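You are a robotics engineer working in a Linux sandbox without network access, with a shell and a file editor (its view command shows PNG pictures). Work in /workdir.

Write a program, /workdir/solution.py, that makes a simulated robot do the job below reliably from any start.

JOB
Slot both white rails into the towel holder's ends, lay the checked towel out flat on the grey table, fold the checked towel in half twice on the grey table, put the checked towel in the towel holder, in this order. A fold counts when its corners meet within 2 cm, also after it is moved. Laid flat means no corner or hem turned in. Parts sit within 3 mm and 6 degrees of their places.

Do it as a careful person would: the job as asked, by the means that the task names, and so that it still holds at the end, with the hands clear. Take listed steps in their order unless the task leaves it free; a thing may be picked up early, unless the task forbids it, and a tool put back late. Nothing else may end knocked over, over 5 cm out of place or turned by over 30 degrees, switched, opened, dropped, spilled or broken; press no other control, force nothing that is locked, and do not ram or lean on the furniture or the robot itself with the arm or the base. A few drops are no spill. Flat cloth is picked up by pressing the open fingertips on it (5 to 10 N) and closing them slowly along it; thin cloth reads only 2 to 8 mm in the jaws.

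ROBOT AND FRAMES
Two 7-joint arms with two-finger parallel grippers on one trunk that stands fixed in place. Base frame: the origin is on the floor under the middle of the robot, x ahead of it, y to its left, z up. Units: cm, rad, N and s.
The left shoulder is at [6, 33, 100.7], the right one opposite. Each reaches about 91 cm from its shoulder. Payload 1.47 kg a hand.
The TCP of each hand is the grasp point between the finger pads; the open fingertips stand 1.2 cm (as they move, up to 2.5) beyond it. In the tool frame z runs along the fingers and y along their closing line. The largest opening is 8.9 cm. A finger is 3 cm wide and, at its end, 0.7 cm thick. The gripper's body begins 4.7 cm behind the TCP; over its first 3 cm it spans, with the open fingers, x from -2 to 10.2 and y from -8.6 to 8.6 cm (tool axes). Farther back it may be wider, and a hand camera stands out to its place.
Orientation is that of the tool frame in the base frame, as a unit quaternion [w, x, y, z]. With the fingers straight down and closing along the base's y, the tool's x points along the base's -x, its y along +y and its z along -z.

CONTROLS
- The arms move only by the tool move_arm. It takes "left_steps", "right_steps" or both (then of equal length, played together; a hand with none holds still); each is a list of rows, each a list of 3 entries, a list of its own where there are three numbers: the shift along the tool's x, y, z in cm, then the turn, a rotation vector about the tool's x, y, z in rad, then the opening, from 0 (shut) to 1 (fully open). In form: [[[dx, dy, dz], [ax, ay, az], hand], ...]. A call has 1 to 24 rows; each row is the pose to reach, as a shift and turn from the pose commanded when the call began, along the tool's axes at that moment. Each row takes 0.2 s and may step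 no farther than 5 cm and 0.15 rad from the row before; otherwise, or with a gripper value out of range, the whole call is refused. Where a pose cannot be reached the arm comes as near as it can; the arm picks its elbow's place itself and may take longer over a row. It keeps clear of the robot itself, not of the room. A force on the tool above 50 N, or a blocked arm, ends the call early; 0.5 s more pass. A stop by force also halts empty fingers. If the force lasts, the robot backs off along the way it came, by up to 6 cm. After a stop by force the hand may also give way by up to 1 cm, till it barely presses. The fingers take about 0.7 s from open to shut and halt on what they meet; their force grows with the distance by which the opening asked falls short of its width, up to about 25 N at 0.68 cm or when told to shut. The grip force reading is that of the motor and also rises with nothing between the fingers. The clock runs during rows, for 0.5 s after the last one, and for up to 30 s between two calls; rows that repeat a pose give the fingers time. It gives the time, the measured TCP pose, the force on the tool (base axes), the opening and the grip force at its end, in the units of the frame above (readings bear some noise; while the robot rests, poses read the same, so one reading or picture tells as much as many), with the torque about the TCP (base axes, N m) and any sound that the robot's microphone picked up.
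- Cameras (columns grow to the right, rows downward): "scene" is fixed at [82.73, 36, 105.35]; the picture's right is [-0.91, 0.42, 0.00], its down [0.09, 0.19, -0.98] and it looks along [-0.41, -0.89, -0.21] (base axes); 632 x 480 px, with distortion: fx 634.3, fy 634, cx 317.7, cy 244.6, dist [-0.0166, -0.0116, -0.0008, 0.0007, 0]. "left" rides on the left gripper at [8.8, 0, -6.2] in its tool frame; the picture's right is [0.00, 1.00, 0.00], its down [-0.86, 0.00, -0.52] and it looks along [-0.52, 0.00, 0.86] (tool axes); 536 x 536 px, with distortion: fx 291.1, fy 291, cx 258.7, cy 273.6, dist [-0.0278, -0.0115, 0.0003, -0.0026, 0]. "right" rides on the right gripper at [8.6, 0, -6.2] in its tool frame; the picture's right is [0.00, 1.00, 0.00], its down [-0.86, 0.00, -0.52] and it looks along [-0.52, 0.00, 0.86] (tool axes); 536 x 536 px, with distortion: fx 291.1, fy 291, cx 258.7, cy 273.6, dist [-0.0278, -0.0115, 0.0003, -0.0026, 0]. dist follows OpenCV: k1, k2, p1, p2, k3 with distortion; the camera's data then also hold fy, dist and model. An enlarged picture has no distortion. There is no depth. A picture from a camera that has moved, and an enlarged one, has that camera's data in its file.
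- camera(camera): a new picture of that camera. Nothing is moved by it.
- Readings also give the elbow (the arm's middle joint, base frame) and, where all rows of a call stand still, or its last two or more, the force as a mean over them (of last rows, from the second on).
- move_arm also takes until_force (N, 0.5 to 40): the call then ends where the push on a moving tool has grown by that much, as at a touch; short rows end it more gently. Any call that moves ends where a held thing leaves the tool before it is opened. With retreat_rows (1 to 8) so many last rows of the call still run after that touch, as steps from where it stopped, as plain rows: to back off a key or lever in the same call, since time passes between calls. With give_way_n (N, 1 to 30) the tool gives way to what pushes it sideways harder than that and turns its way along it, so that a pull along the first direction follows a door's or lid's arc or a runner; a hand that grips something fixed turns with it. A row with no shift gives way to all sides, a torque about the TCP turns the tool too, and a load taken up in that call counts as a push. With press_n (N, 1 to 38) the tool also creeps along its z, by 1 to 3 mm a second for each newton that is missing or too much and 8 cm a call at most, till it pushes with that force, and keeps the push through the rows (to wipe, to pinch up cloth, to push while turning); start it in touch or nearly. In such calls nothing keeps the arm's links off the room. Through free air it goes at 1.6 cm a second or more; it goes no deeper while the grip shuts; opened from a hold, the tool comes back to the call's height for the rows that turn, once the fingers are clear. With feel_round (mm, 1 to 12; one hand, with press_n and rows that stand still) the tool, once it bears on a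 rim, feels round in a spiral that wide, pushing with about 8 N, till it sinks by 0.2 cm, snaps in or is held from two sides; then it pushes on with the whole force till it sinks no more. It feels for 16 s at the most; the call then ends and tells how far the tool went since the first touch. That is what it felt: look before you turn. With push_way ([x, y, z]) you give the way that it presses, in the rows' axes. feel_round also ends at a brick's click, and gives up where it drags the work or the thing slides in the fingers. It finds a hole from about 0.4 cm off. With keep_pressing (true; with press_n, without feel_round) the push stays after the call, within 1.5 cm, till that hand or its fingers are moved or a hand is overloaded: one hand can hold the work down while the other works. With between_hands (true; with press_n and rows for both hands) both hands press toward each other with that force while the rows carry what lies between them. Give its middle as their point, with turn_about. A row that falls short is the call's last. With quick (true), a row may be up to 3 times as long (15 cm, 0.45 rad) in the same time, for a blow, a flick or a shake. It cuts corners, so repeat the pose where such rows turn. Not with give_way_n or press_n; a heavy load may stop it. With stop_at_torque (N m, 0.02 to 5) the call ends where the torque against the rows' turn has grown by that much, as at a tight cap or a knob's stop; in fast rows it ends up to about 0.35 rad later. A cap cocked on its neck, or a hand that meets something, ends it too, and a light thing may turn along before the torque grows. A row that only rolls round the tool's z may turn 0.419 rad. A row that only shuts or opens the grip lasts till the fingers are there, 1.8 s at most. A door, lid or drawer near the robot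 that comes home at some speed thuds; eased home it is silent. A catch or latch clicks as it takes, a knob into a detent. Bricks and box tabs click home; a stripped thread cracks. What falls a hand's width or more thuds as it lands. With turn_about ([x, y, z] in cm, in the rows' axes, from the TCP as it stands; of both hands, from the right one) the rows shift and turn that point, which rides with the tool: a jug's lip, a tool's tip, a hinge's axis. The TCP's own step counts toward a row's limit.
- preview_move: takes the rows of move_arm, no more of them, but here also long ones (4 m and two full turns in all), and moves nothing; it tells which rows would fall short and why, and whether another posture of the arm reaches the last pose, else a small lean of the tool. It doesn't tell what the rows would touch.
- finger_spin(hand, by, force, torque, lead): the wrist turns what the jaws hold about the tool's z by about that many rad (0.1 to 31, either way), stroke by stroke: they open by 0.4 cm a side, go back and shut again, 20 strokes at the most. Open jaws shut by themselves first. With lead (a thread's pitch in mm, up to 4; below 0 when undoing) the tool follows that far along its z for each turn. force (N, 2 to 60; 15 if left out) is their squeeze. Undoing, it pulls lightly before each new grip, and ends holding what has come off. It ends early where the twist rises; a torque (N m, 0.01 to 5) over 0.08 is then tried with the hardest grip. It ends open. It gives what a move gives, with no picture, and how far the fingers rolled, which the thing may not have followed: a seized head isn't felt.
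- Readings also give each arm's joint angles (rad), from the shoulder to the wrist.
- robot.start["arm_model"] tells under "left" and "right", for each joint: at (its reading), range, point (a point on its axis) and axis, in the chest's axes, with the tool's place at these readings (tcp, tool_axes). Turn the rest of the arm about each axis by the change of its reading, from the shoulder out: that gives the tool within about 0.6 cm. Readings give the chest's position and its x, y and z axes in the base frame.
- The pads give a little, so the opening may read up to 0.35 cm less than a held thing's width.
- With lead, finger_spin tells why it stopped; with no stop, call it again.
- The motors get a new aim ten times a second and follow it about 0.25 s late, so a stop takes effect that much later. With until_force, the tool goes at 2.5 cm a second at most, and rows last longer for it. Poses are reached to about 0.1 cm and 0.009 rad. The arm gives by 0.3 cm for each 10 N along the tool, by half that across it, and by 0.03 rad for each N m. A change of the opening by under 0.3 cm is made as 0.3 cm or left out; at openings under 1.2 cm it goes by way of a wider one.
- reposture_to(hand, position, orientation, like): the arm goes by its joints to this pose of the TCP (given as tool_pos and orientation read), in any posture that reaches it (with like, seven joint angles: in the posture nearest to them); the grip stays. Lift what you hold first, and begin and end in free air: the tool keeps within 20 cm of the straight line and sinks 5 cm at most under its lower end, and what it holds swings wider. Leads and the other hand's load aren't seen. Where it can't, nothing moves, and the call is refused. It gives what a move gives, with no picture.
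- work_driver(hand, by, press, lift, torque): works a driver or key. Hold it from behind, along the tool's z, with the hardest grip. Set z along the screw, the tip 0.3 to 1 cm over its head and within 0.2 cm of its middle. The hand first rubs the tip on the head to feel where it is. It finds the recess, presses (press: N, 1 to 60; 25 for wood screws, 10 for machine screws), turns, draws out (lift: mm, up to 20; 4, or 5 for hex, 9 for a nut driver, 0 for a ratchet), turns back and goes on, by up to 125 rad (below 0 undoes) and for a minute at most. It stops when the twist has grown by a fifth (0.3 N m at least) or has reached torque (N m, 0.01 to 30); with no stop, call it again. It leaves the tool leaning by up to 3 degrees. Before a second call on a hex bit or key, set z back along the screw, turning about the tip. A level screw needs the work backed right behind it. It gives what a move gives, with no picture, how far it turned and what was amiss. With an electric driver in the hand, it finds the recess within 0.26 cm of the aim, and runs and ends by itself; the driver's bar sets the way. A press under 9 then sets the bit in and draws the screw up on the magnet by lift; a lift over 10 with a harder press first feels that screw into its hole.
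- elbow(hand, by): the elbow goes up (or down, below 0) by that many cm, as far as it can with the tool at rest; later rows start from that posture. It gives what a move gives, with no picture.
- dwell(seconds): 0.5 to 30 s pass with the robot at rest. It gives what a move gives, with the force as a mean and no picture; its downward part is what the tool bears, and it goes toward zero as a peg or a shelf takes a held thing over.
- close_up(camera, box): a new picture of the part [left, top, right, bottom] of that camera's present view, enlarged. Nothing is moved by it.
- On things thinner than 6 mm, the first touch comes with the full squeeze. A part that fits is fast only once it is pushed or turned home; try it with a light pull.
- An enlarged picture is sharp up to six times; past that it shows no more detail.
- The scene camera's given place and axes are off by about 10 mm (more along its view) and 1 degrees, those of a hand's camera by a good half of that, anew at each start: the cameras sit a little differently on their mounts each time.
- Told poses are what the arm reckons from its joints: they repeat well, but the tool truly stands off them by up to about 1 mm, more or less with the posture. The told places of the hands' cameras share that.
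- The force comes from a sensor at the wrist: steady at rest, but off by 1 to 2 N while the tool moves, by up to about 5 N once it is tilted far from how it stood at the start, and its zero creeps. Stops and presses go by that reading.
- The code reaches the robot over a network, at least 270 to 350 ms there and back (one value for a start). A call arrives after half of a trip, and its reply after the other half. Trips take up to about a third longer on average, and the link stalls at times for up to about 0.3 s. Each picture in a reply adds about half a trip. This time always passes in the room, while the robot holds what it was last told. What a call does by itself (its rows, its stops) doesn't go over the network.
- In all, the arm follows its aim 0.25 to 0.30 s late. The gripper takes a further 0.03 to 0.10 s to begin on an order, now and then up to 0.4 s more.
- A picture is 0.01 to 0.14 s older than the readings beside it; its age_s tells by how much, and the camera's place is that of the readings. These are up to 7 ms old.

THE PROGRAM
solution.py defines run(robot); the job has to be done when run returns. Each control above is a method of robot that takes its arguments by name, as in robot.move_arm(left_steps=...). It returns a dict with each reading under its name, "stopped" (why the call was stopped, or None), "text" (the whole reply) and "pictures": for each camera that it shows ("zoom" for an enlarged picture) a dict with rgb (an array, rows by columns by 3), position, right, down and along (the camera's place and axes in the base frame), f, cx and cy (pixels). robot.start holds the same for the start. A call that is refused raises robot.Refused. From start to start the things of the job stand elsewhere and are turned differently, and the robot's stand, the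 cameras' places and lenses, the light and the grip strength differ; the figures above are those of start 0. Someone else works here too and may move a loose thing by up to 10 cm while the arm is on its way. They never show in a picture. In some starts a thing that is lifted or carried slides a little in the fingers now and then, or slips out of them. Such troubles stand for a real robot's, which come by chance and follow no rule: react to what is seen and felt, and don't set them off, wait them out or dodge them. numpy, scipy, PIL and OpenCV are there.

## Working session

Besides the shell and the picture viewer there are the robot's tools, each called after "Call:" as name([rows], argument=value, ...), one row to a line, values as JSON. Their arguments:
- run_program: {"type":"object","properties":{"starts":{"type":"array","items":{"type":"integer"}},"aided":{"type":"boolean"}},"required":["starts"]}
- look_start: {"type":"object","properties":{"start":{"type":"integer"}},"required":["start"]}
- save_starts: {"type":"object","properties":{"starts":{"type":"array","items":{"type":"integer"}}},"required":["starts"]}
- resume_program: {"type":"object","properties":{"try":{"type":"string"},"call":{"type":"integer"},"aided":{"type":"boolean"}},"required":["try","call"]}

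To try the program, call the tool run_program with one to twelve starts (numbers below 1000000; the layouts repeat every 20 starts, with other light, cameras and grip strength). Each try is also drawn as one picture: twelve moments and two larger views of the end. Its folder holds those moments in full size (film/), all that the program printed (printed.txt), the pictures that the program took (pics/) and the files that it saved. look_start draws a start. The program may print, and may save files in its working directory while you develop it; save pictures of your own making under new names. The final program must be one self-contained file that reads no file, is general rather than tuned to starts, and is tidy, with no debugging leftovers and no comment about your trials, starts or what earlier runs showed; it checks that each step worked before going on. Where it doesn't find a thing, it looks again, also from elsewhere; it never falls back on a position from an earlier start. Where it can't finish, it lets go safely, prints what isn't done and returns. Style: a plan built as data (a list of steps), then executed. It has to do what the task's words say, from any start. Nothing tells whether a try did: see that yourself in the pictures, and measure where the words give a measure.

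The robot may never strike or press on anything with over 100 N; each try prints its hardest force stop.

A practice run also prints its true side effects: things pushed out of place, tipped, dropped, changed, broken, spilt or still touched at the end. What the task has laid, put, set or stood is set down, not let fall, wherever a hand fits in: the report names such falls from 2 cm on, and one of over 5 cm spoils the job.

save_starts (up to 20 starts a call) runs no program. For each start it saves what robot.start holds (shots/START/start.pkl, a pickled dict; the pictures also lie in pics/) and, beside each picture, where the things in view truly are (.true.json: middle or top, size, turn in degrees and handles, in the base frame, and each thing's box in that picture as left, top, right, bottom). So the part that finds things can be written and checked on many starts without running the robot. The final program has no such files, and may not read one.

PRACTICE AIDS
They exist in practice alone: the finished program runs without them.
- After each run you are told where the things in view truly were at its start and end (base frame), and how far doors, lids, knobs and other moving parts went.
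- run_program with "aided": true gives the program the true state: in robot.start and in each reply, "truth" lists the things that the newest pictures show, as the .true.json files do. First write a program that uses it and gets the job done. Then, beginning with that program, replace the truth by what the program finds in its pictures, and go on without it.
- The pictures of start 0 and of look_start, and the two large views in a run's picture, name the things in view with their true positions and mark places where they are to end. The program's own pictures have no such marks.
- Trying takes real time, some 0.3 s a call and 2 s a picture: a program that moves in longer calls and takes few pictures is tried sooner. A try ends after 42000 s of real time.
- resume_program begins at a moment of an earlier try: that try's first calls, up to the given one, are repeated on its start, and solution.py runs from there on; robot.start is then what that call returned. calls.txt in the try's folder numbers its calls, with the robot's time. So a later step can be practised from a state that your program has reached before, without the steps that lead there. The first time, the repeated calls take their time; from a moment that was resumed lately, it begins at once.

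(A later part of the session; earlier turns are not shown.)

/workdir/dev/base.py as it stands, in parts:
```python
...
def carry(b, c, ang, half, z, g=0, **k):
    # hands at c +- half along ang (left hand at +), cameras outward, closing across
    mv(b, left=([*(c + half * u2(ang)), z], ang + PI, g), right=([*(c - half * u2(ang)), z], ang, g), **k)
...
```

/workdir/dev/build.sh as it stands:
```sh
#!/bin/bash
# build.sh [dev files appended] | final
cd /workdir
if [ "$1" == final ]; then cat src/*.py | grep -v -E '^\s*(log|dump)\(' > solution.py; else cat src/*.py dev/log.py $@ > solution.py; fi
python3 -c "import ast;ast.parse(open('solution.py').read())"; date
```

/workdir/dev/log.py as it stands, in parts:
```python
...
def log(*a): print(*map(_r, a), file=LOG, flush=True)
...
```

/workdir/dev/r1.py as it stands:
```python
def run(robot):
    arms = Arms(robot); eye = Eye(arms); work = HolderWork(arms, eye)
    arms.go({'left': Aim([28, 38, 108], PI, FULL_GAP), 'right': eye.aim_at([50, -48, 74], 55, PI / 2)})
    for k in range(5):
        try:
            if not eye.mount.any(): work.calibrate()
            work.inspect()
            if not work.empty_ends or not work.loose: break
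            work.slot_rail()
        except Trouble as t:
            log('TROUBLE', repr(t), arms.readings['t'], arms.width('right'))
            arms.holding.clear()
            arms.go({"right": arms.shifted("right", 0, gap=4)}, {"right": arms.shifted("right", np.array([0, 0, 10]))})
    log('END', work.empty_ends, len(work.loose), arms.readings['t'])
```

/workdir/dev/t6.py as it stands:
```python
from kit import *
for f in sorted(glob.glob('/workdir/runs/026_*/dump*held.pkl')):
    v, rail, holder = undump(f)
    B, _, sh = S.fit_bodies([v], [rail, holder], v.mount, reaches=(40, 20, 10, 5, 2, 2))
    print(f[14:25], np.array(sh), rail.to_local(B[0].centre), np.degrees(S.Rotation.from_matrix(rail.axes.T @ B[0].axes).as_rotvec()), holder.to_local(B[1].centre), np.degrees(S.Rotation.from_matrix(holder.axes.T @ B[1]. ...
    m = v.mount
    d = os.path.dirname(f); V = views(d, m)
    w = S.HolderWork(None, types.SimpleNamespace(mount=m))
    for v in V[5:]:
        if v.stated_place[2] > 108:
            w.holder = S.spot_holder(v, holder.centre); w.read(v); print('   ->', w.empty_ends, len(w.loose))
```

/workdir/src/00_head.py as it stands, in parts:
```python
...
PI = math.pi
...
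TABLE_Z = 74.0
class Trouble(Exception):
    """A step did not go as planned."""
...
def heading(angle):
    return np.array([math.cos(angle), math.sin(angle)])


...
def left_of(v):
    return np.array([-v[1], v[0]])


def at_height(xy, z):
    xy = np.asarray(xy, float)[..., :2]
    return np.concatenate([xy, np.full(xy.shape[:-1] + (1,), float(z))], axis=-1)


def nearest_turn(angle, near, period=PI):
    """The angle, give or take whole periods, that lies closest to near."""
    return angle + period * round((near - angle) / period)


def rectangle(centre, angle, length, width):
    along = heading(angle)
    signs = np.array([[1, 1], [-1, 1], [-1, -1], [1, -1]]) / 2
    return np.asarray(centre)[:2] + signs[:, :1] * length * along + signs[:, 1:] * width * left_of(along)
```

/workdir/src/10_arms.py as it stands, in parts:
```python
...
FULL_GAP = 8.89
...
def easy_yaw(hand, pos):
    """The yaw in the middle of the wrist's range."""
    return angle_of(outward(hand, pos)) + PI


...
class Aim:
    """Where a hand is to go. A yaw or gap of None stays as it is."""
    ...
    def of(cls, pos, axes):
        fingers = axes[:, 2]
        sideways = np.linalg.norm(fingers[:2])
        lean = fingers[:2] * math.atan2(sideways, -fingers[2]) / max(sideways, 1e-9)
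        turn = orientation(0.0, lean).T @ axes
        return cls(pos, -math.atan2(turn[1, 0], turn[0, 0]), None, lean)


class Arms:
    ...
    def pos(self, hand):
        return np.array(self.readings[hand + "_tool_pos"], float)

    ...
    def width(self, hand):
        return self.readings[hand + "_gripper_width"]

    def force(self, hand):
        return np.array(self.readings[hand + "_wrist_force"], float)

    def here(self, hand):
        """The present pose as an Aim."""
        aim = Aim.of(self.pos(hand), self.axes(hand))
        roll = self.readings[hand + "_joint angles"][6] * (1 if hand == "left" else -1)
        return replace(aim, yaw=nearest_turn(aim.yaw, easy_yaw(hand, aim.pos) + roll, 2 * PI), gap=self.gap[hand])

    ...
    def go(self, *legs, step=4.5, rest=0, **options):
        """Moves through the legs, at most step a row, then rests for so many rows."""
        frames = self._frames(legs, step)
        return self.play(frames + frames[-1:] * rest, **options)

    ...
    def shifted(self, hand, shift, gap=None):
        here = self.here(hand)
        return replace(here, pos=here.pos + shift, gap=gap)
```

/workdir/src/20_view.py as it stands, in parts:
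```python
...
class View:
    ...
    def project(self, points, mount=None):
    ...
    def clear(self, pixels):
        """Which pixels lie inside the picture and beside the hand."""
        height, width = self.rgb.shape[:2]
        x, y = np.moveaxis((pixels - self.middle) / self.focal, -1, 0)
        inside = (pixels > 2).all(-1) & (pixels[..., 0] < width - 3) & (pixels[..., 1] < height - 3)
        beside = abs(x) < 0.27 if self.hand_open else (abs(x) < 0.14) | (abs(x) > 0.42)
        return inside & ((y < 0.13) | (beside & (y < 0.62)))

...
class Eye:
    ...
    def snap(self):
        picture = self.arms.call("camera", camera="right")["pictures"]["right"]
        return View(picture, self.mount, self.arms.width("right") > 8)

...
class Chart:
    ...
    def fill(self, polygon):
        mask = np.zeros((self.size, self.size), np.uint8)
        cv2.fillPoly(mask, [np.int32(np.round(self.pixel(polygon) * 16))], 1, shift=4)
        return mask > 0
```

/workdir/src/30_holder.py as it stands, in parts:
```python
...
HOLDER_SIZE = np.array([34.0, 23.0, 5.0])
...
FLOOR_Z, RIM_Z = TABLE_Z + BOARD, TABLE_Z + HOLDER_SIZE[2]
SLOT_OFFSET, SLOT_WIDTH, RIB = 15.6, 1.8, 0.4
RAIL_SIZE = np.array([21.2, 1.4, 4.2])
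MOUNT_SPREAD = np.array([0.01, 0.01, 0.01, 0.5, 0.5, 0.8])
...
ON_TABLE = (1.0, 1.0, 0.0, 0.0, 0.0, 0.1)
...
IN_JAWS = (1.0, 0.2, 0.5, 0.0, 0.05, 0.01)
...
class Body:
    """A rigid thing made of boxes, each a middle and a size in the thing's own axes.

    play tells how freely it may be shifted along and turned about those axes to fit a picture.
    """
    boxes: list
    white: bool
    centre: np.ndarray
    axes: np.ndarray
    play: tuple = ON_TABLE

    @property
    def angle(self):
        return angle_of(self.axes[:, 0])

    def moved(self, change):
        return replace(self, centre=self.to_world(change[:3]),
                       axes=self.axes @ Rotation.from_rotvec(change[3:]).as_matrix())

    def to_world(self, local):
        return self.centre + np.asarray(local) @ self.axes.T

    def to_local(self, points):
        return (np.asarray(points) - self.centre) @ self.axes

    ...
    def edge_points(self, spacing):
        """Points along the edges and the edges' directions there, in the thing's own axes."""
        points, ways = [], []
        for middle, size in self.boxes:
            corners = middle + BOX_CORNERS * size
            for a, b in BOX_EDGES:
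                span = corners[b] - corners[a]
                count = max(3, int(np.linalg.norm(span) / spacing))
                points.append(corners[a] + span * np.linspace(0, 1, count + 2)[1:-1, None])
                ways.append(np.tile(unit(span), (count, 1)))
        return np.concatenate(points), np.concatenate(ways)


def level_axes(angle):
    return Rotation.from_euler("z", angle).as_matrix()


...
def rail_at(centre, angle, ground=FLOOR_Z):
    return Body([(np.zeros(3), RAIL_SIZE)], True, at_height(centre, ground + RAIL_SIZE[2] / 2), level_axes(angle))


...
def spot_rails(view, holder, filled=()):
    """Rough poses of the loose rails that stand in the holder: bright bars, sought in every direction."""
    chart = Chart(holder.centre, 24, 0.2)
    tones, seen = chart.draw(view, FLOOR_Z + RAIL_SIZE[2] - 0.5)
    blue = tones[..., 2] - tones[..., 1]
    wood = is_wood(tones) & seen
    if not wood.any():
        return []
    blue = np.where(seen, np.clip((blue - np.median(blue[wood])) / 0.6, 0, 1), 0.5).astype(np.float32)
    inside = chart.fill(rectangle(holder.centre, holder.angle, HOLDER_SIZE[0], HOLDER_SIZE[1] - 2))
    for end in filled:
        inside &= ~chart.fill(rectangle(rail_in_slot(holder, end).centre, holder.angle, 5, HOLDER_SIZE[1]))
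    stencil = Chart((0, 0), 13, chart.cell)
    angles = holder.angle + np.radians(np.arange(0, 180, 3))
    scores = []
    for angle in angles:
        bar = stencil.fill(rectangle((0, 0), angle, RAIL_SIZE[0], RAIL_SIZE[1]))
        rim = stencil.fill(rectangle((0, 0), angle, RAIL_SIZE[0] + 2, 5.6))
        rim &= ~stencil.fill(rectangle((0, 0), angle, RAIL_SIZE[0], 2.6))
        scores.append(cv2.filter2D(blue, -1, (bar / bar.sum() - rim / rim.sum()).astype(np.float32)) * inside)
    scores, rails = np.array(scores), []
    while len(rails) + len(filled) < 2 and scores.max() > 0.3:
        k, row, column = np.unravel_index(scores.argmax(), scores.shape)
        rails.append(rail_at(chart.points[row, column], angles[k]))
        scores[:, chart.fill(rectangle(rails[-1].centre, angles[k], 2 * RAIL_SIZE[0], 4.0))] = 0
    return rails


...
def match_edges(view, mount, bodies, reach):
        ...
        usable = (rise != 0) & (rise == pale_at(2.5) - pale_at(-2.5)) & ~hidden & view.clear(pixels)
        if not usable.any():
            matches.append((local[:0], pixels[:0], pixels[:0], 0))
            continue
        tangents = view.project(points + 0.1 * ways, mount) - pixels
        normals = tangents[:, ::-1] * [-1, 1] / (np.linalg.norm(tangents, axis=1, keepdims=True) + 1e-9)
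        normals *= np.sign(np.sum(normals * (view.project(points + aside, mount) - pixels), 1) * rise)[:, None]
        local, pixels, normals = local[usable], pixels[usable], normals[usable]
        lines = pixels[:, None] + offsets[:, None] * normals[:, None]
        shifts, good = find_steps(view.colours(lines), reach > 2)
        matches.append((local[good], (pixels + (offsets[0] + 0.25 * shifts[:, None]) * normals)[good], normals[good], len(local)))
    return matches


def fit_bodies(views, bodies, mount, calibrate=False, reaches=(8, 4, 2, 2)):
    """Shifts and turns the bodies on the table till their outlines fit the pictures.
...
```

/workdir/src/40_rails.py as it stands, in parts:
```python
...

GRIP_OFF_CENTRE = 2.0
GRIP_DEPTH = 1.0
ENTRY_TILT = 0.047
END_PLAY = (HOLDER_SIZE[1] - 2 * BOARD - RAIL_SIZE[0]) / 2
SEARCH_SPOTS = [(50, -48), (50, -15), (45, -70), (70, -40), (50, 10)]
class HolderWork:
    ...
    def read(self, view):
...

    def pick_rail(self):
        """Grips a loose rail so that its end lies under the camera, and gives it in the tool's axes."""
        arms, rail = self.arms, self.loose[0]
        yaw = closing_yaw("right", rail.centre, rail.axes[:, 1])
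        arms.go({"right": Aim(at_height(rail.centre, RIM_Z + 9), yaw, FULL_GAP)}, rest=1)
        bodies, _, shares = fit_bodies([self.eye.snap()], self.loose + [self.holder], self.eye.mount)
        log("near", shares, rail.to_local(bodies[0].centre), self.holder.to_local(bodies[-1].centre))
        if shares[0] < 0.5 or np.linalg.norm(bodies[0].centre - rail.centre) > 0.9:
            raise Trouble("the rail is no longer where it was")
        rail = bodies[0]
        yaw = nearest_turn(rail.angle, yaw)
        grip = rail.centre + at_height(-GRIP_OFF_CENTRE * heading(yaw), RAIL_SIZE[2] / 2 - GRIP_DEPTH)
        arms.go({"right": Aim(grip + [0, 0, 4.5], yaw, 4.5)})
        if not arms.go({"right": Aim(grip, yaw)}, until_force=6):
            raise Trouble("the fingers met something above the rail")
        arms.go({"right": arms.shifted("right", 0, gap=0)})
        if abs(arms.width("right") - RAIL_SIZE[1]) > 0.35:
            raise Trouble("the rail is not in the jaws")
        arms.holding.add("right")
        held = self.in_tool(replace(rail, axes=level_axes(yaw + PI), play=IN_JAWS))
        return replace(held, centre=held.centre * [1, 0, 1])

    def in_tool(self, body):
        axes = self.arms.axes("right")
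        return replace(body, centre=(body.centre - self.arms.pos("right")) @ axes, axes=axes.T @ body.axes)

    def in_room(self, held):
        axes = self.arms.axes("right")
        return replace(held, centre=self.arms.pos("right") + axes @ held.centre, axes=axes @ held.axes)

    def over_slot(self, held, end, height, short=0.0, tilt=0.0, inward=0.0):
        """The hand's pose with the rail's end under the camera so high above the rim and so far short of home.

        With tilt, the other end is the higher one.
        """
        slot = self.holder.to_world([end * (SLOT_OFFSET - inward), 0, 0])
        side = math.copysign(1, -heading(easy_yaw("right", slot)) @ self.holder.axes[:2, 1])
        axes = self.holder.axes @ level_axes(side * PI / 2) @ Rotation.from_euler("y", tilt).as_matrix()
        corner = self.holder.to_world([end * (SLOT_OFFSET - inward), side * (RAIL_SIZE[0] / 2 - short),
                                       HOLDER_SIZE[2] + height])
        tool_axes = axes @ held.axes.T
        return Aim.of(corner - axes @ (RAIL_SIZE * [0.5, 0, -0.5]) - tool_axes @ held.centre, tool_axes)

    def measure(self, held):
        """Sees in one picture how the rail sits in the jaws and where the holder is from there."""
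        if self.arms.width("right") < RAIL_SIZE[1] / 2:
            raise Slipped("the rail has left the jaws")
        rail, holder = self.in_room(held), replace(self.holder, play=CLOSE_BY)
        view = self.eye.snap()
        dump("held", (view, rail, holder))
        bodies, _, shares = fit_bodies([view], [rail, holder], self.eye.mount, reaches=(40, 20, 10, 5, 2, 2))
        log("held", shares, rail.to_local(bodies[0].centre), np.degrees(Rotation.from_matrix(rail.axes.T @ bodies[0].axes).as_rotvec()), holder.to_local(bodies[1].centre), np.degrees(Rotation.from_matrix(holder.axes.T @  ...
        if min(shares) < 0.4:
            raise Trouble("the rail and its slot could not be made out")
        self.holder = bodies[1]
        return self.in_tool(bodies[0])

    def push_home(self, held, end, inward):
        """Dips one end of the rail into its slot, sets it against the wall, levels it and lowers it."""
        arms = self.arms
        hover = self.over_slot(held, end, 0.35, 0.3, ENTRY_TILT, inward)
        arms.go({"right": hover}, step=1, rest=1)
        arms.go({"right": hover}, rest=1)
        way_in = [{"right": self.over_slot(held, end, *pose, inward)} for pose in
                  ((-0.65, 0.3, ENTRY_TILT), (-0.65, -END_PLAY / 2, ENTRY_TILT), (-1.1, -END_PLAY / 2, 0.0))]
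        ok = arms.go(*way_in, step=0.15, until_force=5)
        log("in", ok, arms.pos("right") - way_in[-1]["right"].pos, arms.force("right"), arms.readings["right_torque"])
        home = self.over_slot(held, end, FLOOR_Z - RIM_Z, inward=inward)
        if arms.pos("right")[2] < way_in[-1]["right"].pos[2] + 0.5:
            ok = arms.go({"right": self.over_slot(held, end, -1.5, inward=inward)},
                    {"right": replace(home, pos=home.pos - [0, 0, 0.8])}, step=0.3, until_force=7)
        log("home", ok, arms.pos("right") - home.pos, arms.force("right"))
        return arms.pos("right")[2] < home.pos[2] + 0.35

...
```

View /workdir/tmp/m.png

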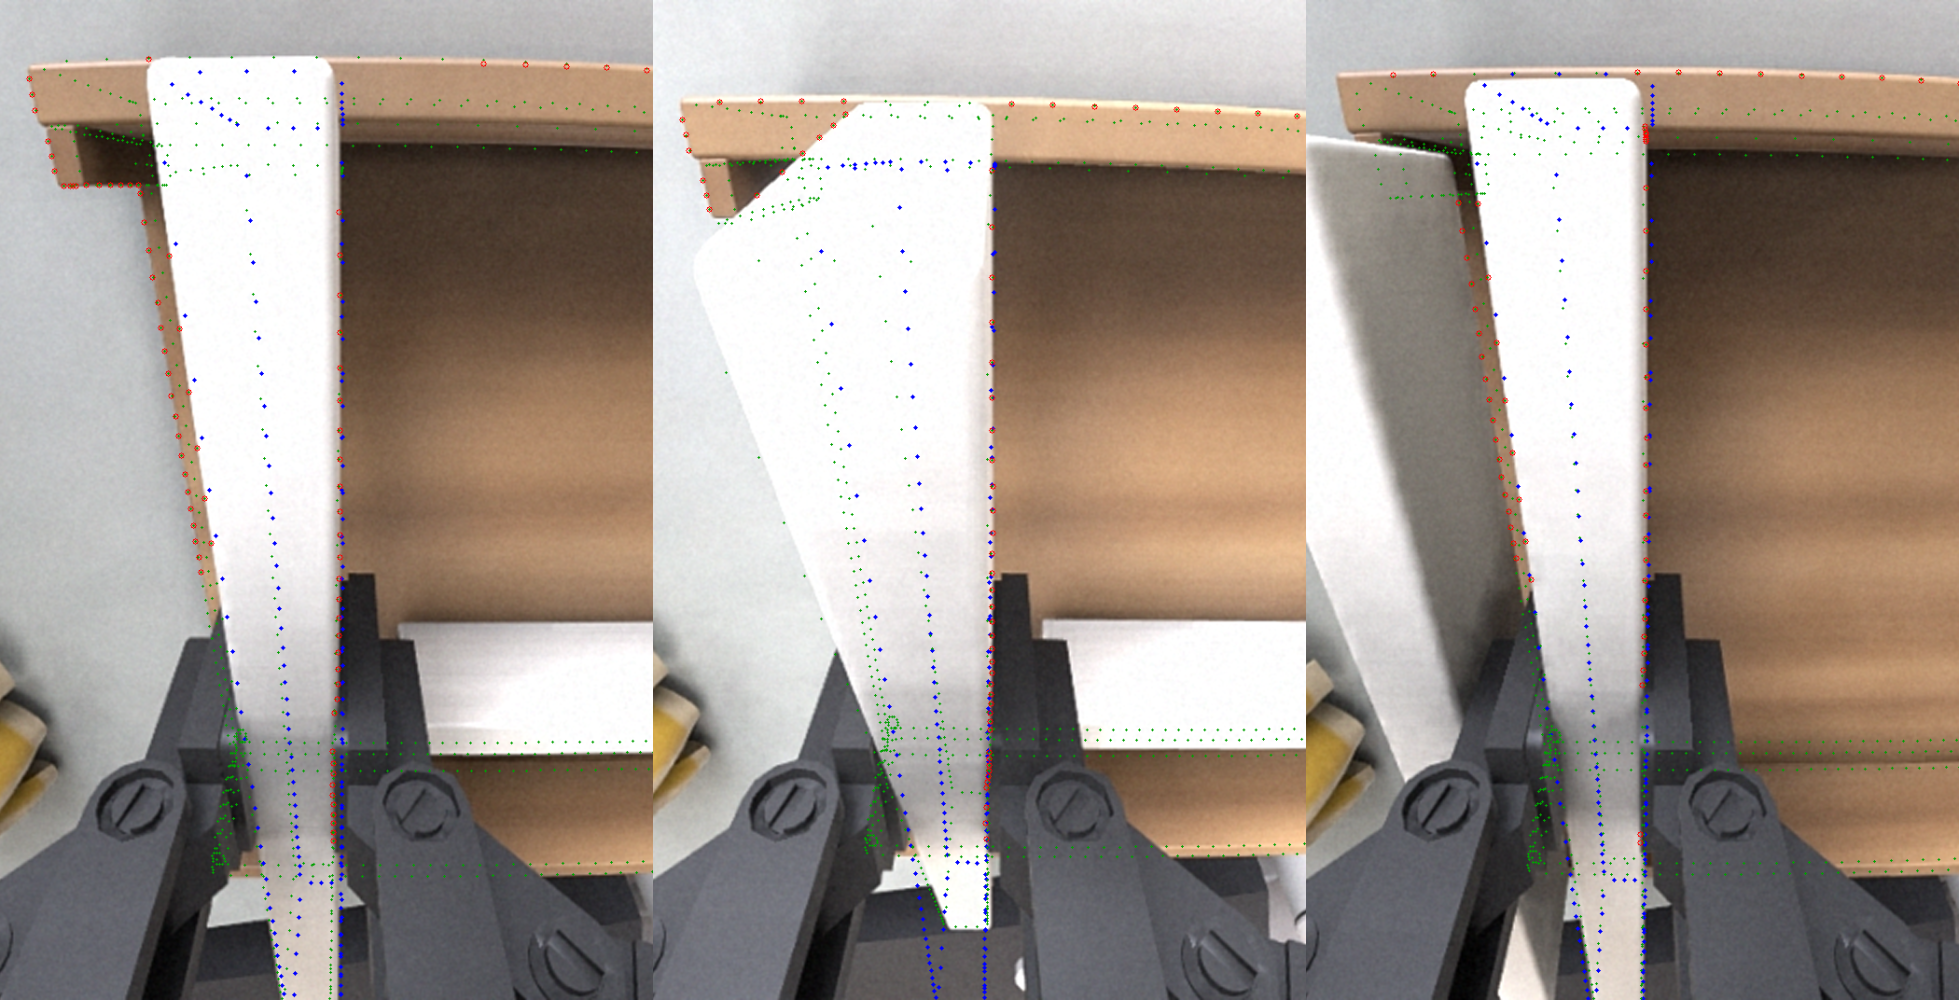

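```bash
cd /workdir; python3 - <<'E'
p='src/30_holder.py'; s=open(p).read()
s=s.replace('''    play tells how freely it may be shifted along and turned about those axes to fit a picture.
''','''    The thing reaches by rounding beyond its boxes. play tells how freely it may be shifted along and
    turned about its axes to fit a picture.
''').replace("    play: tuple = ON_TABLE\n","    rounding: float = 0.0\n    play: tuple = ON_TABLE\n")
s=s.replace("count = max(3, int(","count = max(5, int(")
s=s.replace('''    return Body([(np.zeros(3), RAIL_SIZE)], True, at_height(centre, ground + RAIL_SIZE[2] / 2), level_axes(angle))''','''    return Body([(np.zeros(3), RAIL_SIZE - 2 * RAIL_ROUNDING)], True, at_height(centre, ground + RAIL_SIZE[2] / 2),
                level_axes(angle), RAIL_ROUNDING)''')
s=s.replace("RAIL_SIZE = np.array([21.2, 1.4, 4.2])","RAIL_SIZE, RAIL_ROUNDING = np.array([21.2, 1.4, 4.2]), 0.13")
s=s.replace('''        lines = pixels[:, None] + offsets[:, None] * normals[:, None]
''','''        rim = view.project(points + body.rounding * aside / np.linalg.norm(aside, axis=1, keepdims=True), mount)
        bulge = abs(np.sum((rim[usable] - pixels) * normals, 1))
        lines = pixels[:, None] + (offsets - bulge[:, None])[..., None] * normals[:, None]
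''')
a=s.index("        rim = stencil.fill(rectangle((0, 0), angle, RAIL_SIZE[0] + 2, 5.6))"); b=s.index("    scores, rails = np.array")
s=s[:a]+'''        flanks = [stencil.fill(rectangle(side * 2.1 * left_of(heading(angle)), angle, RAIL_SIZE[0], 1.4))
                  for side in (1, -1)]
        means = [cv2.filter2D(blue, -1, np.float32(part / part.sum())) for part in [bar] + flanks]
        ring = stencil.fill(rectangle((0, 0), angle, RAIL_SIZE[0] + 2, RAIL_SIZE[1])) & ~bar
        beyond = cv2.filter2D(blue, -1, np.float32(ring / ring.sum()))
        scores.append((means[0] - np.maximum(means[1], means[2]) - 0.1 * beyond) * inside)
'''+s[b:]
s=s.replace("scores.max() > 0.3","scores.max() > 0.2")
open(p,'w').write(s)
p='src/40_rails.py'; s=open(p).read()
s=s.replace("GRIP_OFF_CENTRE = 2.0","GRIP_OFF_CENTRE = 3.0").replace("ENTRY_TILT = 0.047","ENTRY_TILT = 0.047\nSIGHTING = {\"height\": 0.8, \"short\": 0.4, \"inward\": 3.8}")
a=s.index("    def pick_rail"); b=s.index("    def in_tool")
s=s[:a]+'''    def choose_way(self):
        """Which slot the first loose rail goes to, the yaw to grip it with and the turn to give it.

        The turn is to pass by the other rail, and the wrist is to stay well within its range.
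        """
        rail, ways = self.loose[0], []
        for end in self.empty_ends:
            spot = self.holder.to_world([end * (SLOT_OFFSET - SIGHTING["inward"]), 0, 0])
            for yaw in (rail.angle, rail.angle + PI):
                yaw = nearest_turn(yaw, easy_yaw("right", rail.centre), 2 * PI)
                for side in (1, -1):
                    turn = nearest_turn(self.holder.angle + side * PI / 2 - yaw, 0, 2 * PI)
                    swept = at_height([spot[:2] + along * heading(yaw + share * turn)
                                       for along in range(-10, 11) for share in np.linspace(0, 1, 10)], TABLE_Z)
                    crosses = any((abs(other.to_local(swept)[:, :2]) < RAIL_SIZE[:2] / 2 + 0.3).all(1).any()
                                  for other in self.loose[1:])
                    strain = max(abs(yaw - easy_yaw("right", rail.centre)), abs(yaw + turn - easy_yaw("right", spot)))
                    ways.append((strain + 10 * (strain > 2.45) + 2 * crosses + 0.2 * abs(turn), end, side, yaw))
        return min(ways)[1:]

    def pick_rail(self, yaw):
        """Grips the first loose rail so that its end lies under the camera, and gives it in the tool's axes."""
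        arms, rail = self.arms, self.loose[0]
        arms.go({"right": Aim(at_height(rail.centre, RIM_Z + 9), yaw, FULL_GAP)}, rest=1)
        bodies, _, shares = fit_bodies([self.eye.snap()], self.loose + [self.holder], self.eye.mount)
        log("near", shares, rail.to_local(bodies[0].centre), self.holder.to_local(bodies[-1].centre))
        if shares[0] < 0.5 or np.linalg.norm(bodies[0].centre - rail.centre) > 0.9:
            raise Trouble("the rail is no longer where it was")
        rail = bodies[0]
        yaw = nearest_turn(rail.angle, yaw)
        grip = rail.centre + at_height(-GRIP_OFF_CENTRE * heading(yaw), RAIL_SIZE[2] / 2 - GRIP_DEPTH)
        arms.go({"right": Aim(grip + [0, 0, 4.5], yaw, 4.5)})
        if not arms.go({"right": Aim(grip, yaw)}, until_force=6):
            raise Trouble("the fingers met something above the rail")
        arms.go({"right": arms.shifted("right", 0, gap=0)})
        if abs(arms.width("right") - RAIL_SIZE[1]) > 0.35:
            raise Trouble("the rail is not in the jaws")
        arms.holding.add("right")
        held = self.in_tool(replace(rail, axes=level_axes(yaw + PI), play=IN_JAWS))
        return replace(held, centre=held.centre * [1, 0, 1])

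'''+s[b:]
a=s.index("    def over_slot"); b=s.index("    def measure")
s=s[:a]+'''    def over_slot(self, held, slot, height, short=0.0, tilt=0.0, inward=0.0):
        """The hand's pose that has the rail's end under the camera so high above the rim and so far short of home.

        slot names the holder's end and the wall that the camera is over. With tilt, the other end is the higher one.
        """
        end, side = slot
        axes = self.holder.axes @ level_axes(-side * PI / 2) @ Rotation.from_euler("y", tilt).as_matrix()
        corner = self.holder.to_world([end * (SLOT_OFFSET - inward), side * (short - RAIL_SIZE[0] / 2),
                                       HOLDER_SIZE[2] + height])
        tool_axes = axes @ held.axes.T
        return Aim.of(corner - axes @ (RAIL_SIZE * [0.5, 0, -0.5]) - tool_axes @ held.centre, tool_axes)

'''+s[b:]
a=s.index("    def push_home")
s=s[:a]+'''    def carry(self, held, slot):
        """Brings the rail beside its slot, and gives how it sits in the jaws there."""
        arms = self.arms
        start, sighting = arms.here("right"), self.over_slot(held, slot, **SIGHTING)
        spot = self.holder.to_world([slot[0] * (SLOT_OFFSET - SIGHTING["inward"]), 0, 0])
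        lengthwise = self.holder.axes[:, 0] * self.holder.axes[:, 0].dot(spot - self.in_room(held).centre)
        raised = replace(start, pos=at_height(start.pos, sighting.pos[2]))
        arms.go({"right": raised}, {"right": replace(raised, pos=raised.pos + lengthwise)}, {"right": sighting},
                step=1.5, rest=2)
        for _ in range(3):
            seen = self.measure(held)
            ends = [[RAIL_SIZE[0] / 2, 0, 0], [-RAIL_SIZE[0] / 2, 0, 0]]
            slide = np.linalg.norm(seen.to_world(ends) - held.to_world(ends), axis=1).max()
            if slide < 0.7:
                return seen
            held = seen
            arms.go({"right": arms.shifted("right", np.array([0, 0, slide]))},
                    {"right": self.over_slot(held, slot, **SIGHTING)}, step=1.5, rest=2)
        raise Trouble("the rail keeps sliding in the jaws")

    def push_home(self, held, slot):
        """Dips one end of the rail into its slot, sets it against the wall, levels it and lowers it."""
        arms = self.arms
        hover = {"right": self.over_slot(held, slot, 0.45, 0.3, ENTRY_TILT)}
        arms.go(hover, step=1, rest=1)
        arms.go(hover, rest=1)
        way_in = [{"right": self.over_slot(held, slot, *pose)} for pose in
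                  ((-0.65, 0.3, ENTRY_TILT), (-0.65, -END_PLAY / 2, ENTRY_TILT), (-1.1, -END_PLAY / 2, 0.0))]
        ok = arms.go(*way_in, step=0.15, until_force=5)
        log("in", ok, arms.pos("right") - way_in[-1]["right"].pos, arms.force("right"), arms.readings["right_torque"])
        home = self.over_slot(held, slot, FLOOR_Z - RIM_Z)
        if arms.pos("right")[2] < way_in[-1]["right"].pos[2] + 0.5:
            ok = arms.go({"right": self.over_slot(held, slot, -1.5)},
                    {"right": replace(home, pos=home.pos - [0, 0, 0.8])}, step=0.3, until_force=7)
        log("home", ok, arms.pos("right") - home.pos, arms.force("right"))
        if arms.pos("right")[2] > home.pos[2] + 0.45:
            raise Trouble("the rail does not go into its slot")

    def slot_rail(self):
        """Slots a loose rail; if it will not go in, it is stood back where it was."""
        arms = self.arms
        end, side, yaw = self.choose_way()
        held = self.pick_rail(yaw)
        origin = arms.here("right")
        try:
            self.push_home(self.carry(held, (end, side)), (end, side))
        except Slipped:
            raise
        except Trouble:
            above = replace(origin, pos=origin.pos + [0, 0, 9.5])
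            arms.go({"right": replace(arms.here("right"), pos=at_height(arms.pos("right"), above.pos[2]))},
                    {"right": above}, step=1.5)
            arms.go({"right": replace(origin, pos=origin.pos - [0, 0, 1])}, step=0.4, until_force=8)
            raise
        finally:
            arms.holding.clear()
            arms.go({"right": arms.shifted("right", 0, gap=4)}, {"right": arms.shifted("right", np.array([0, 0, 10]))})


'''
open(p,'w').write(s)
s=open('dev/r1.py').read()
s=s.replace('''            arms.holding.clear()
            arms.go({"right": arms.shifted("right", 0, gap=4)}, {"right": arms.shifted("right", np.array([0, 0, 10]))})
''','')
open('dev/r1.py','w').write(s)
E
cd dev; python3 t7.py ../runs/027_start{21,25,26,27,28,30}/dump*held.pkl; sed -i 's/026_/027_start2[23]/' t6.py; python3 t6.py | grep -v "  end" | head -20; cd ..; bash dev/build.sh dev/r1.py
```

```text
start21/dump_01_held.pk [0.87 1.  ] [0.02 0.07 0.09] [ 0.   -0.74 -0.15] [0.01 0.08 0.01] [0.01 0.38 0.01]
start21/dump_02_held.pk [0.89 0.9 ] [-0.04  0.05  0.11] [ 0.   -0.53 -0.26] [ 0.09  0.03 -0.24] [-0.7   0.11  0.04]
start25/dump_01_held.pk [0.95 0.98] [-0.18 -0.05  0.09] [-0.   -0.07 -0.41] [-0.05 -0.02  0.08] [-0.02  0.03  0.02]
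start25/dump_02_held.pk [0.93 0.92] [-0.17 -0.06 -0.21] [-0.   -1.62 -0.08] [-0.06 -0.05 -0.24] [-0.45 -0.25  0.09]
start26/dump_01_held.pk [0.81 1.  ] [ 0.01 -0.14  0.08] [-0.   -0.29  0.08] [-0.    0.06  0.12] [ 0.38 -0.13  0.09]
start26/dump_02_held.pk [0.89 0.89] [ 0.06 -0.12  0.1 ] [-0.   -0.51 -0.24] [0.04 0.09 0.22] [ 0.11 -0.05  0.13]
start27/dump_01_held.pk [0.92 1.  ] [ 0.03 -0.1   0.06] [-0.   -0.33  0.05] [ 0.09 -0.08  0.17] [-0.19  0.24  0.01]
start27/dump_02_held.pk [0.98 0.96] [ 0.06 -0.13  0.08] [-0.   -0.31 -0.08] [-0.   -0.14  0.16] [-0.01  0.11 -0.03]
start28/dump_01_held.pk [0.96 1.  ] [0.11 0.06 0.13] [ 0.   -0.13 -0.09] [ 0.03 -0.03  0.3 ] [0.07 0.11 0.07]
start28/dump_02_held.pk [0.98 1.  ] [0.05 0.11 0.08] [ 0.   -0.29 -0.18] [ 0.16 -0.04  0.23] [-0.05 -0.09 -0.16]
start30/dump_01_held.pk [0.84 1.  ] [ 0.02 -0.14  0.13] [-0.   -0.    0.19] [ 0.   -0.    0.09] [ 0.11  0.1  -0.01]
start30/dump_02_held.pk [0.98 0.98] [ 0.01 -0.14  0.14] [0.   0.14 0.45] [-0.13 -0.01  0.06] [ 0.28 -0.24  0.08]
027_start22 [0.69 0.82] [-0.65  0.16 -0.26] [-0.01 -2.47 -0.87] [0.07 0.02 0.06] [-0.26  0.05 -0.28]
inspect [0.94, 0.98, 1.0] [ 44.27 -49.67  74.  ] [array([-0.01, -3.67,  2.9 ]), array([-0.01,  3.56,  2.9 ])]
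   -> [1, -1] 2
inspect [0.85, 1.0] [ 44.3  -49.22  74.  ] [array([-0.02,  3.55,  2.9 ])]
   -> [1, -1] 1
inspect [0.85, 1.0] [ 44.34 -49.26  74.  ] [array([-0.04,  3.62,  2.9 ])]
   -> [1, -1] 1
inspect [0.88, 0.22] [ 43.51 -51.04  74.  ] [array([16.32,  4.71,  2.9 ])]
   -> [1, -1] 0
inspect [0.81] [ 43.52 -51.01  74.  ] []
   -> [-1] 0
027_start22 [0.87 1.  ] [ 0.33 -0.02 -0.02] [  0.02 -11.79   0.2 ] [-0.11 -0.02  0.01] [0.07 0.06 0.46]
inspect [0.94, 0.98, 1.0] [ 44.27 -49.67  74.  ] [array([-0.01, -3.67,  2.9 ]), array([-0.01,  3.56,  2.9 ])]
   -> [1, -1] 2
inspect [0.85, 1.0] [ 44.3  -49.22  74.  ] [array([-0.02,  3.55,  2.9 ])]
   -> [1, -1] 1
inspect [0.85, 1.0] [ 44.34 -49.26  74.  ] [array([-0.04,  3.62,  2.9 ])]
   -> [1, -1] 1
inspect [0.88, 0.22] [ 43.51 -51.04  74.  ] [array([16.32,  4.71,  2.9 ])]
   -> [1, -1] 0
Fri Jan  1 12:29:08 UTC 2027
```

Call:
run_program(starts=[20,22,23,2,44,49], aided=true)

```text
start 20: the program ran to its end; ended at 99 s after 45 calls; force stops 0; side effects: none; picture: runs/028_start20/film.png
truly, at the start (base frame, cm): towel holder middle [51.0, -52.2, 76.5], turned -93.0 degrees; white rail middle [51.2, -48.6, 76.9], turned -3.0 degrees; white rail middle [50.8, -55.8, 76.9], turned -3.0 degrees; checked towel middle [56.0, -15.1, 76.3], its own corners [[46.2, -16.8, 74.1], [52.9, -24.6, 74.9], [69.2, -6.7, 74.1], [50.2, -18.6, 78.7]], 18% lying open; grey table top [68.5, -28.0, 74.0], turned 90.0 degrees; towel holder top [51.0, -52.2, 74.8], turned -93.0 degrees
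truly, at the end (base frame, cm): towel holder middle [51.1, -52.3, 76.5], turned -93.0 degrees; white rail middle [66.7, -53.1, 76.9], turned -93.0 degrees; white rail middle [35.6, -51.4, 76.9], turned -93.0 degrees; checked towel middle [56.0, -15.1, 76.3], its own corners [[46.2, -16.8, 74.1], [52.9, -24.6, 74.9], [69.2, -6.7, 74.1], [50.2, -18.6, 78.7]], 18% lying open; grey table top [68.5, -28.0, 74.0], turned 90.0 degrees; towel holder top [51.1, -52.3, 74.8], turned -93.0 degrees

start 22: the program ran to its end; ended at 225 s after 91 calls; force stops 0; side effects: none; picture: runs/028_start22/film.png
truly, at the start (base frame, cm): towel holder middle [44.4, -49.7, 76.5], turned 161.0 degrees; white rail middle [47.8, -50.8, 76.9], turned -109.0 degrees; white rail middle [40.9, -48.6, 76.9], turned -109.0 degrees; checked towel middle [51.0, -15.1, 76.3], its own corners [[41.2, -16.8, 74.1], [47.9, -24.6, 74.9], [64.2, -6.7, 74.1], [45.2, -18.6, 78.7]], 18% lying open; grey table top [63.5, -28.0, 74.0], turned 90.0 degrees; towel holder top [44.4, -49.7, 74.8], turned 161.0 degrees; laundry tub middle [73.4, 18.7, 78.2], turned -100.0 degrees
truly, at the end (base frame, cm): towel holder middle [43.2, -53.0, 76.5], turned 164.0 degrees; white rail middle [47.2, -51.4, 76.9], turned -110.0 degrees; white rail middle [40.1, -51.7, 76.9], turned -104.0 degrees; checked towel middle [51.0, -15.1, 76.3], its own corners [[41.2, -16.8, 74.1], [47.9, -24.6, 74.9], [64.2, -6.7, 74.1], [45.2, -18.6, 78.7]], 18% lying open; grey table top [63.5, -28.0, 74.0], turned 90.0 degrees; towel holder top [43.2, -53.0, 74.8], turned 164.0 degrees; teal t-shirt middle [65.6, -86.8, 77.6], its own corners (two of the hem, then the upper outer ends) [[67.0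, -95.0, 74.6], [65.2, -88.1, 74.5], [76.0, -82.1, 74.5], [58.2, -92.5, 74.5]], the middle of its top edge [68.1, -79.0, 75.0], 19% lying open; laundry tub middle [66.5, -87.6, 78.2], turned -90.0 degrees

start 23: the program ran to its end; ended at 220 s after 89 calls; force stops 0; side effects: none; picture: runs/028_start23/film.png
truly, at the start (base frame, cm): towel holder middle [49.5, -47.7, 76.5], turned 12.0 degrees; white rail middle [46.0, -48.4, 76.9], turned 102.0 degrees; white rail middle [53.0, -46.9, 76.9], turned 102.0 degrees; checked towel middle [46.0, -10.1, 76.3], its own corners [[36.2, -11.8, 74.1], [42.9, -19.6, 74.9], [59.2, -1.7, 74.1], [40.2, -13.6, 78.7]], 18% lying open; grey table top [58.5, -23.0, 74.0], turned 90.0 degrees; towel holder top [49.5, -47.7, 74.8], turned 12.0 degrees
truly, at the end (base frame, cm): towel holder middle [50.2, -50.3, 76.5], turned 16.0 degrees; white rail middle [54.6, -65.2, 76.9], turned -164.0 degrees; white rail middle [52.6, -46.8, 76.9], turned 101.0 degrees; checked towel middle [46.0, -10.1, 76.3], its own corners [[36.2, -11.8, 74.1], [42.9, -19.6, 74.9], [59.2, -1.7, 74.1], [40.2, -13.6, 78.7]], 18% lying open; grey table top [58.5, -23.0, 74.0], turned 90.0 degrees; towel holder top [50.2, -50.3, 74.8], turned 16.0 degrees; teal t-shirt middle [60.7, -82.0, 77.6], its own corners (two of the hem, then the upper outer ends) [[62.1, -90.2, 74.6], [60.3, -83.3, 74.5], [71.0, -77.2, 74.5], [53.2, -87.7, 74.5]], the middle of its top edge [63.1, -74.2, 75.0], 19% lying open; laundry tub middle [61.6, -82.8, 78.2], turned -90.0 degrees; laundry tub middle [49.3, 24.9, 78.2], turned -104.0 degrees

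start 2: the program ran to its end; ended at 100 s after 45 calls; force stops 0; side effects: none; picture: runs/028_start2/film.png
truly, at the start (base frame, cm): towel holder middle [44.4, -49.7, 76.5], turned 161.0 degrees; white rail middle [47.8, -50.8, 76.9], turned -109.0 degrees; white rail middle [40.9, -48.6, 76.9], turned -109.0 degrees; checked towel middle [51.0, -15.1, 76.3], its own corners [[41.2, -16.8, 74.1], [47.9, -24.6, 74.9], [64.2, -6.7, 74.1], [45.2, -18.6, 78.7]], 18% lying open; grey table top [63.5, -28.0, 74.0], turned 90.0 degrees; towel holder top [44.4, -49.7, 74.8], turned 161.0 degrees; laundry tub middle [73.4, 18.7, 78.2], turned -100.0 degrees
truly, at the end (base frame, cm): towel holder middle [44.4, -49.7, 76.5], turned 161.0 degrees; white rail middle [49.4, -35.0, 76.9], turned -18.0 degrees; white rail middle [39.4, -64.5, 76.9], turned -19.0 degrees; checked towel middle [51.0, -15.1, 76.3], its own corners [[41.2, -16.8, 74.1], [47.9, -24.6, 74.9], [64.2, -6.7, 74.1], [45.2, -18.6, 78.7]], 18% lying open; grey table top [63.5, -28.0, 74.0], turned 90.0 degrees; towel holder top [44.4, -49.7, 74.8], turned 161.0 degrees

start 44: the program ran to its end; ended at 119 s after 54 calls; force stops 0; side effects: none; picture: runs/028_start44/film.png
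truly, at the start (base frame, cm): towel holder middle [43.1, -46.6, 76.5], turned 74.0 degrees; white rail middle [42.1, -50.1, 76.9], turned 164.0 degrees; white rail middle [44.1, -43.2, 76.9], turned 164.0 degrees; checked towel middle [46.0, -5.2, 76.3], its own corners [[36.2, -6.8, 74.1], [42.9, -14.6, 74.9], [59.2, 3.3, 74.1], [40.2, -8.6, 78.7]], 18% lying open; grey table top [58.5, -18.0, 74.0], turned 90.0 degrees; towel holder top [43.1, -46.6, 74.8], turned 74.0 degrees
truly, at the end (base frame, cm): towel holder middle [43.2, -46.7, 76.5], turned 74.0 degrees; white rail middle [28.2, -42.5, 76.9], turned 74.0 degrees; white rail middle [58.2, -50.9, 76.9], turned 75.0 degrees; checked towel middle [46.0, -5.2, 76.3], its own corners [[36.2, -6.8, 74.1], [42.9, -14.6, 74.9], [59.2, 3.3, 74.1], [40.2, -8.6, 78.7]], 18% lying open; grey table top [58.5, -18.0, 74.0], turned 90.0 degrees; towel holder top [43.2, -46.7, 74.8], turned 74.0 degrees

start 49: the program ran to its end; ended at 104 s after 45 calls; force stops 0; side effects: none; picture: runs/028_start49/film.png
truly, at the start (base frame, cm): towel holder middle [41.6, -49.0, 76.5], turned -24.0 degrees; white rail middle [38.3, -47.6, 76.9], turned 66.0 degrees; white rail middle [44.9, -50.5, 76.9], turned 66.0 degrees; checked towel middle [46.0, -10.1, 76.3], its own corners [[36.2, -11.8, 74.1], [42.9, -19.6, 74.9], [59.2, -1.7, 74.1], [40.2, -13.6, 78.7]], 18% lying open; grey table top [58.5, -23.0, 74.0], turned 90.0 degrees; towel holder top [41.6, -49.0, 74.8], turned -24.0 degrees
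truly, at the end (base frame, cm): towel holder middle [41.6, -49.0, 76.5], turned -24.0 degrees; white rail middle [35.3, -63.2, 76.9], turned 156.0 degrees; white rail middle [48.0, -34.8, 76.9], turned 156.0 degrees; checked towel middle [46.0, -10.1, 76.3], its own corners [[36.2, -11.8, 74.1], [42.9, -19.6, 74.9], [59.2, -1.7, 74.1], [40.2, -13.6, 78.7]], 18% lying open; grey table top [58.5, -23.0, 74.0], turned 90.0 degrees; towel holder top [41.6, -49.0, 74.8], turned -24.0 degrees
```

```bash
cd /workdir; for d in runs/028_*; do echo == $d; grep -v -E "  end|^near|^inspect|^calib" $d/log.txt | cut -c1-200; done
```

```text
== runs/028_start2
held [0.87, 0.99] [0.05 0.02 0.03] [ 0.   -0.41 -0.1 ] [-0.1  -0.01 -0.01] [ 0.18 -0.42  0.09]
in True [-0.06  0.06 -0.02] [-0.3  0.  -1.2] [-0.02, -0.06, 0.0]
home False [ 0.06 -0.   -0.05] [-0.2 -0.3  0.1]
held [0.84, 0.94] [ 0.13 -0.01  0.06] [ 0.   -0.26  0.25] [ 0.06  0.06 -0.01] [-0.13  0.04  0.01]
in True [0.01 0.09 0.05] [-0.1  0.3 -0.6] [-0.04, -0.03, 0.01]
home False [ 0.03 -0.04  0.02] [ 0.3 -0.5  0.5]
END [] 0 99.6
== runs/028_start20
held [0.82, 0.98] [-0.24  0.18  0.09] [0.   0.08 0.04] [ 0.02 -0.01  0.01] [-0.13 -0.26  0.12]
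in True [-0.02  0.    0.01] [ 0.1 -0.1 -1.2] [-0.01, 0.01, 0.0]
home False [-0.01 -0.01  0.16] [-0.1  0.1  0. ]
held [0.92, 0.96] [-0.24  0.16  0.2 ] [-0.    0.05  0.06] [ 0.03 -0.08 -0.26] [-0.63 -0.24  0.02]
in True [ 0.01 -0.05 -0.05] [ 0.2  0.3 -0.9] [-0.07, 0.03, -0.01]
home False [0.06 0.07 0.35] [0.5 0.2 0.1]
END [] 0 98.3
== runs/028_start22
held [0.81, 0.38] [-0.05  0.08 -0.21] [ 0.01 -4.65 -0.46] [-1.49 -0.19  0.05] [0.02 0.03 4.78]
TROUBLE Trouble('the rail and its slot could not be made out') 65.4 4.03
TROUBLE Slipped('stopped in row 7 (right hand): the held thing left the tool; the commanded pose is now the measured one') 84.8 4.0
held [0.89, 1.0] [0.1  0.13 0.14] [ 0.   -0.37 -0.42] [-0.04  0.01 -0.12] [-0.36 -0.68  0.02]
in True [ 0.02 -0.02  0.09] [1.  0.8 1.3] [-0.03, 0.22, -0.03]
home False [-0.1  -0.05  1.86] [-0.4  0.2  1.5]
TROUBLE Trouble('the rail does not go into its slot') 131.6 4.0
held [0.93, 0.98] [0.08 0.15 0.22] [ 0.   -0.37 -0.66] [-0.07  0.01 -0.17] [-0.38 -0.66  0.06]
in False [ 0.12 -0.06  0.77] [0.2 0.3 0.1] [-0.06, 0.03, 0.02]
home False [ 0.14 -0.1   3.87] [0.2 0.3 0.1]
TROUBLE Trouble('the rail does not go into its slot') 175.3 4.0
held [0.92, 0.91] [ 0.03  0.15 -0.23] [ 0.03 -4.2  -0.96] [-0.29  0.77  0.  ] [-0.19 -0.28 -1.61]
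held [0.92, 0.76] [-0.02 -0.    0.04] [-0.    0.09 -0.08] [-0.01  0.    0.08] [ 0.02 -0.3   0.06]
in True [-0.04 -0.03  0.1 ] [ 0.6 -0.2  2.1] [0.04, 0.24, 0.02]
home False [-0.09 -0.02  2.61] [ 0.3  0.4 -0.6]
TROUBLE Trouble('the rail does not go into its slot') 224.7 4.0
END [1, -1] 2 224.7
== runs/028_start23
held [0.87, 0.76] [-0.12 -0.03  0.08] [-0.   -0.04 -0.18] [-0.18 -0.86 -0.46] [-0.79  0.04 -0.03]
in False [ 0.15 -0.06  0.7 ] [ 0.7 -0.1 -1. ] [0.02, 0.07, -0.01]
home False [ 0.24 -0.04  3.8 ] [ 0.7 -0.1 -1. ]
TROUBLE Trouble('the rail does not go into its slot') 74.8 4.0
held [0.87, 0.71] [-0.13 -0.05 -0.  ] [-0.   -0.22 -0.27] [-0.18 -0.87 -0.47] [-0.68  0.   -0.06]
in False [0.12 0.02 0.73] [ 0.2  0.1 -0.6] [-0.02, 0.05, 0.0]
home False [0.21 0.03 3.83] [ 0.2  0.1 -0.6]
TROUBLE Trouble('the rail does not go into its slot') 117.4 4.0
held [0.74, 0.7] [-0.22 -0.02 -0.4 ] [-0.03 -4.52 -0.7 ] [2.53 0.18 0.04] [-0.01 -0.08  4.27]
held [0.87, 0.63] [-0.01  0.05 -0.04] [ 0.   -0.06  0.  ] [-0.03 -1.45 -0.65] [-0.31  0.06 -0.07]
in True [-0.06 -0.04 -0.01] [ 0.3 -0.5  2.2] [-0.07, 0.38, 0.02]
home False [0.08 0.   2.11] [ 1.3 -0.9  1.2]
TROUBLE Trouble('the rail does not go into its slot') 166.3 4.0
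held [0.89, 0.97] [-0.18 -0.04 -0.  ] [-0.   -0.06  0.06] [ 0.02 -0.03  0.11] [-0.24 -0.   -0.14]
in True [-0.01 -0.02  0.03] [ 0.2 -0.3 -0.2] [0.05, -0.01, 0.0]
home False [ 0.06  0.   -0.12] [0.7 0.5 0.6]
TROUBLE Slipped('stopped in row 5 (right hand): the held thing left the tool; the commanded pose is now the measured one') 220.2 4.0
END [-1] 1 220.2
== runs/028_start44
held [0.9, 0.53] [0.1  0.01 0.16] [-0.    0.19 -0.29] [ 0.07 -0.16  0.09] [ 0.09 -0.13 -0.27]
in True [-0.04  0.02 -0.02] [ 0.1  0.1 -0.7] [-0.04, 0.03, -0.01]
home False [ 0.02 -0.06  0.11] [-0.6 -0.2  1.5]
TROUBLE Slipped('stopped in row 7 (right hand): the held thing left the tool; the commanded pose is now the measured one') 81.2 4.0
held [0.92, 0.45] [0.03 0.04 0.17] [-0.    0.23 -0.08] [-0.01 -0.11 -0.04] [0.72 0.36 0.55]
in True [0.   0.02 0.02] [ 1.4 -0.2 -0.7] [-0.03, -0.02, -0.18]
home False [0.05 0.01 0.34] [0.3 0.  0.5]
END [] 0 118.1
== runs/028_start49
held [0.95, 1.0] [-0.21 -0.13  0.12] [ 0.   -0.25 -0.19] [0.09 0.03 0.26] [0.23 0.1  0.08]
in True [-0.05 -0.03  0.07] [-0.1 -0.1 -0.6] [0.01, -0.02, 0.0]
home False [ 0.   -0.01 -0.15] [-0.3 -0.1  0.4]
held [0.95, 1.0] [-0.25 -0.12  0.05] [ 0.   -0.14 -0.16] [-0.09 -0.01  0.08] [ 0.2  -0.53  0.15]
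in True [-0.04 -0.01 -0.03] [-0.3  0.  -0.7] [0.01, -0.07, -0.01]
home False [ 0.09  0.01 -0.12] [-0.2  0.2  0.2]
END [1] 0 103.0
```

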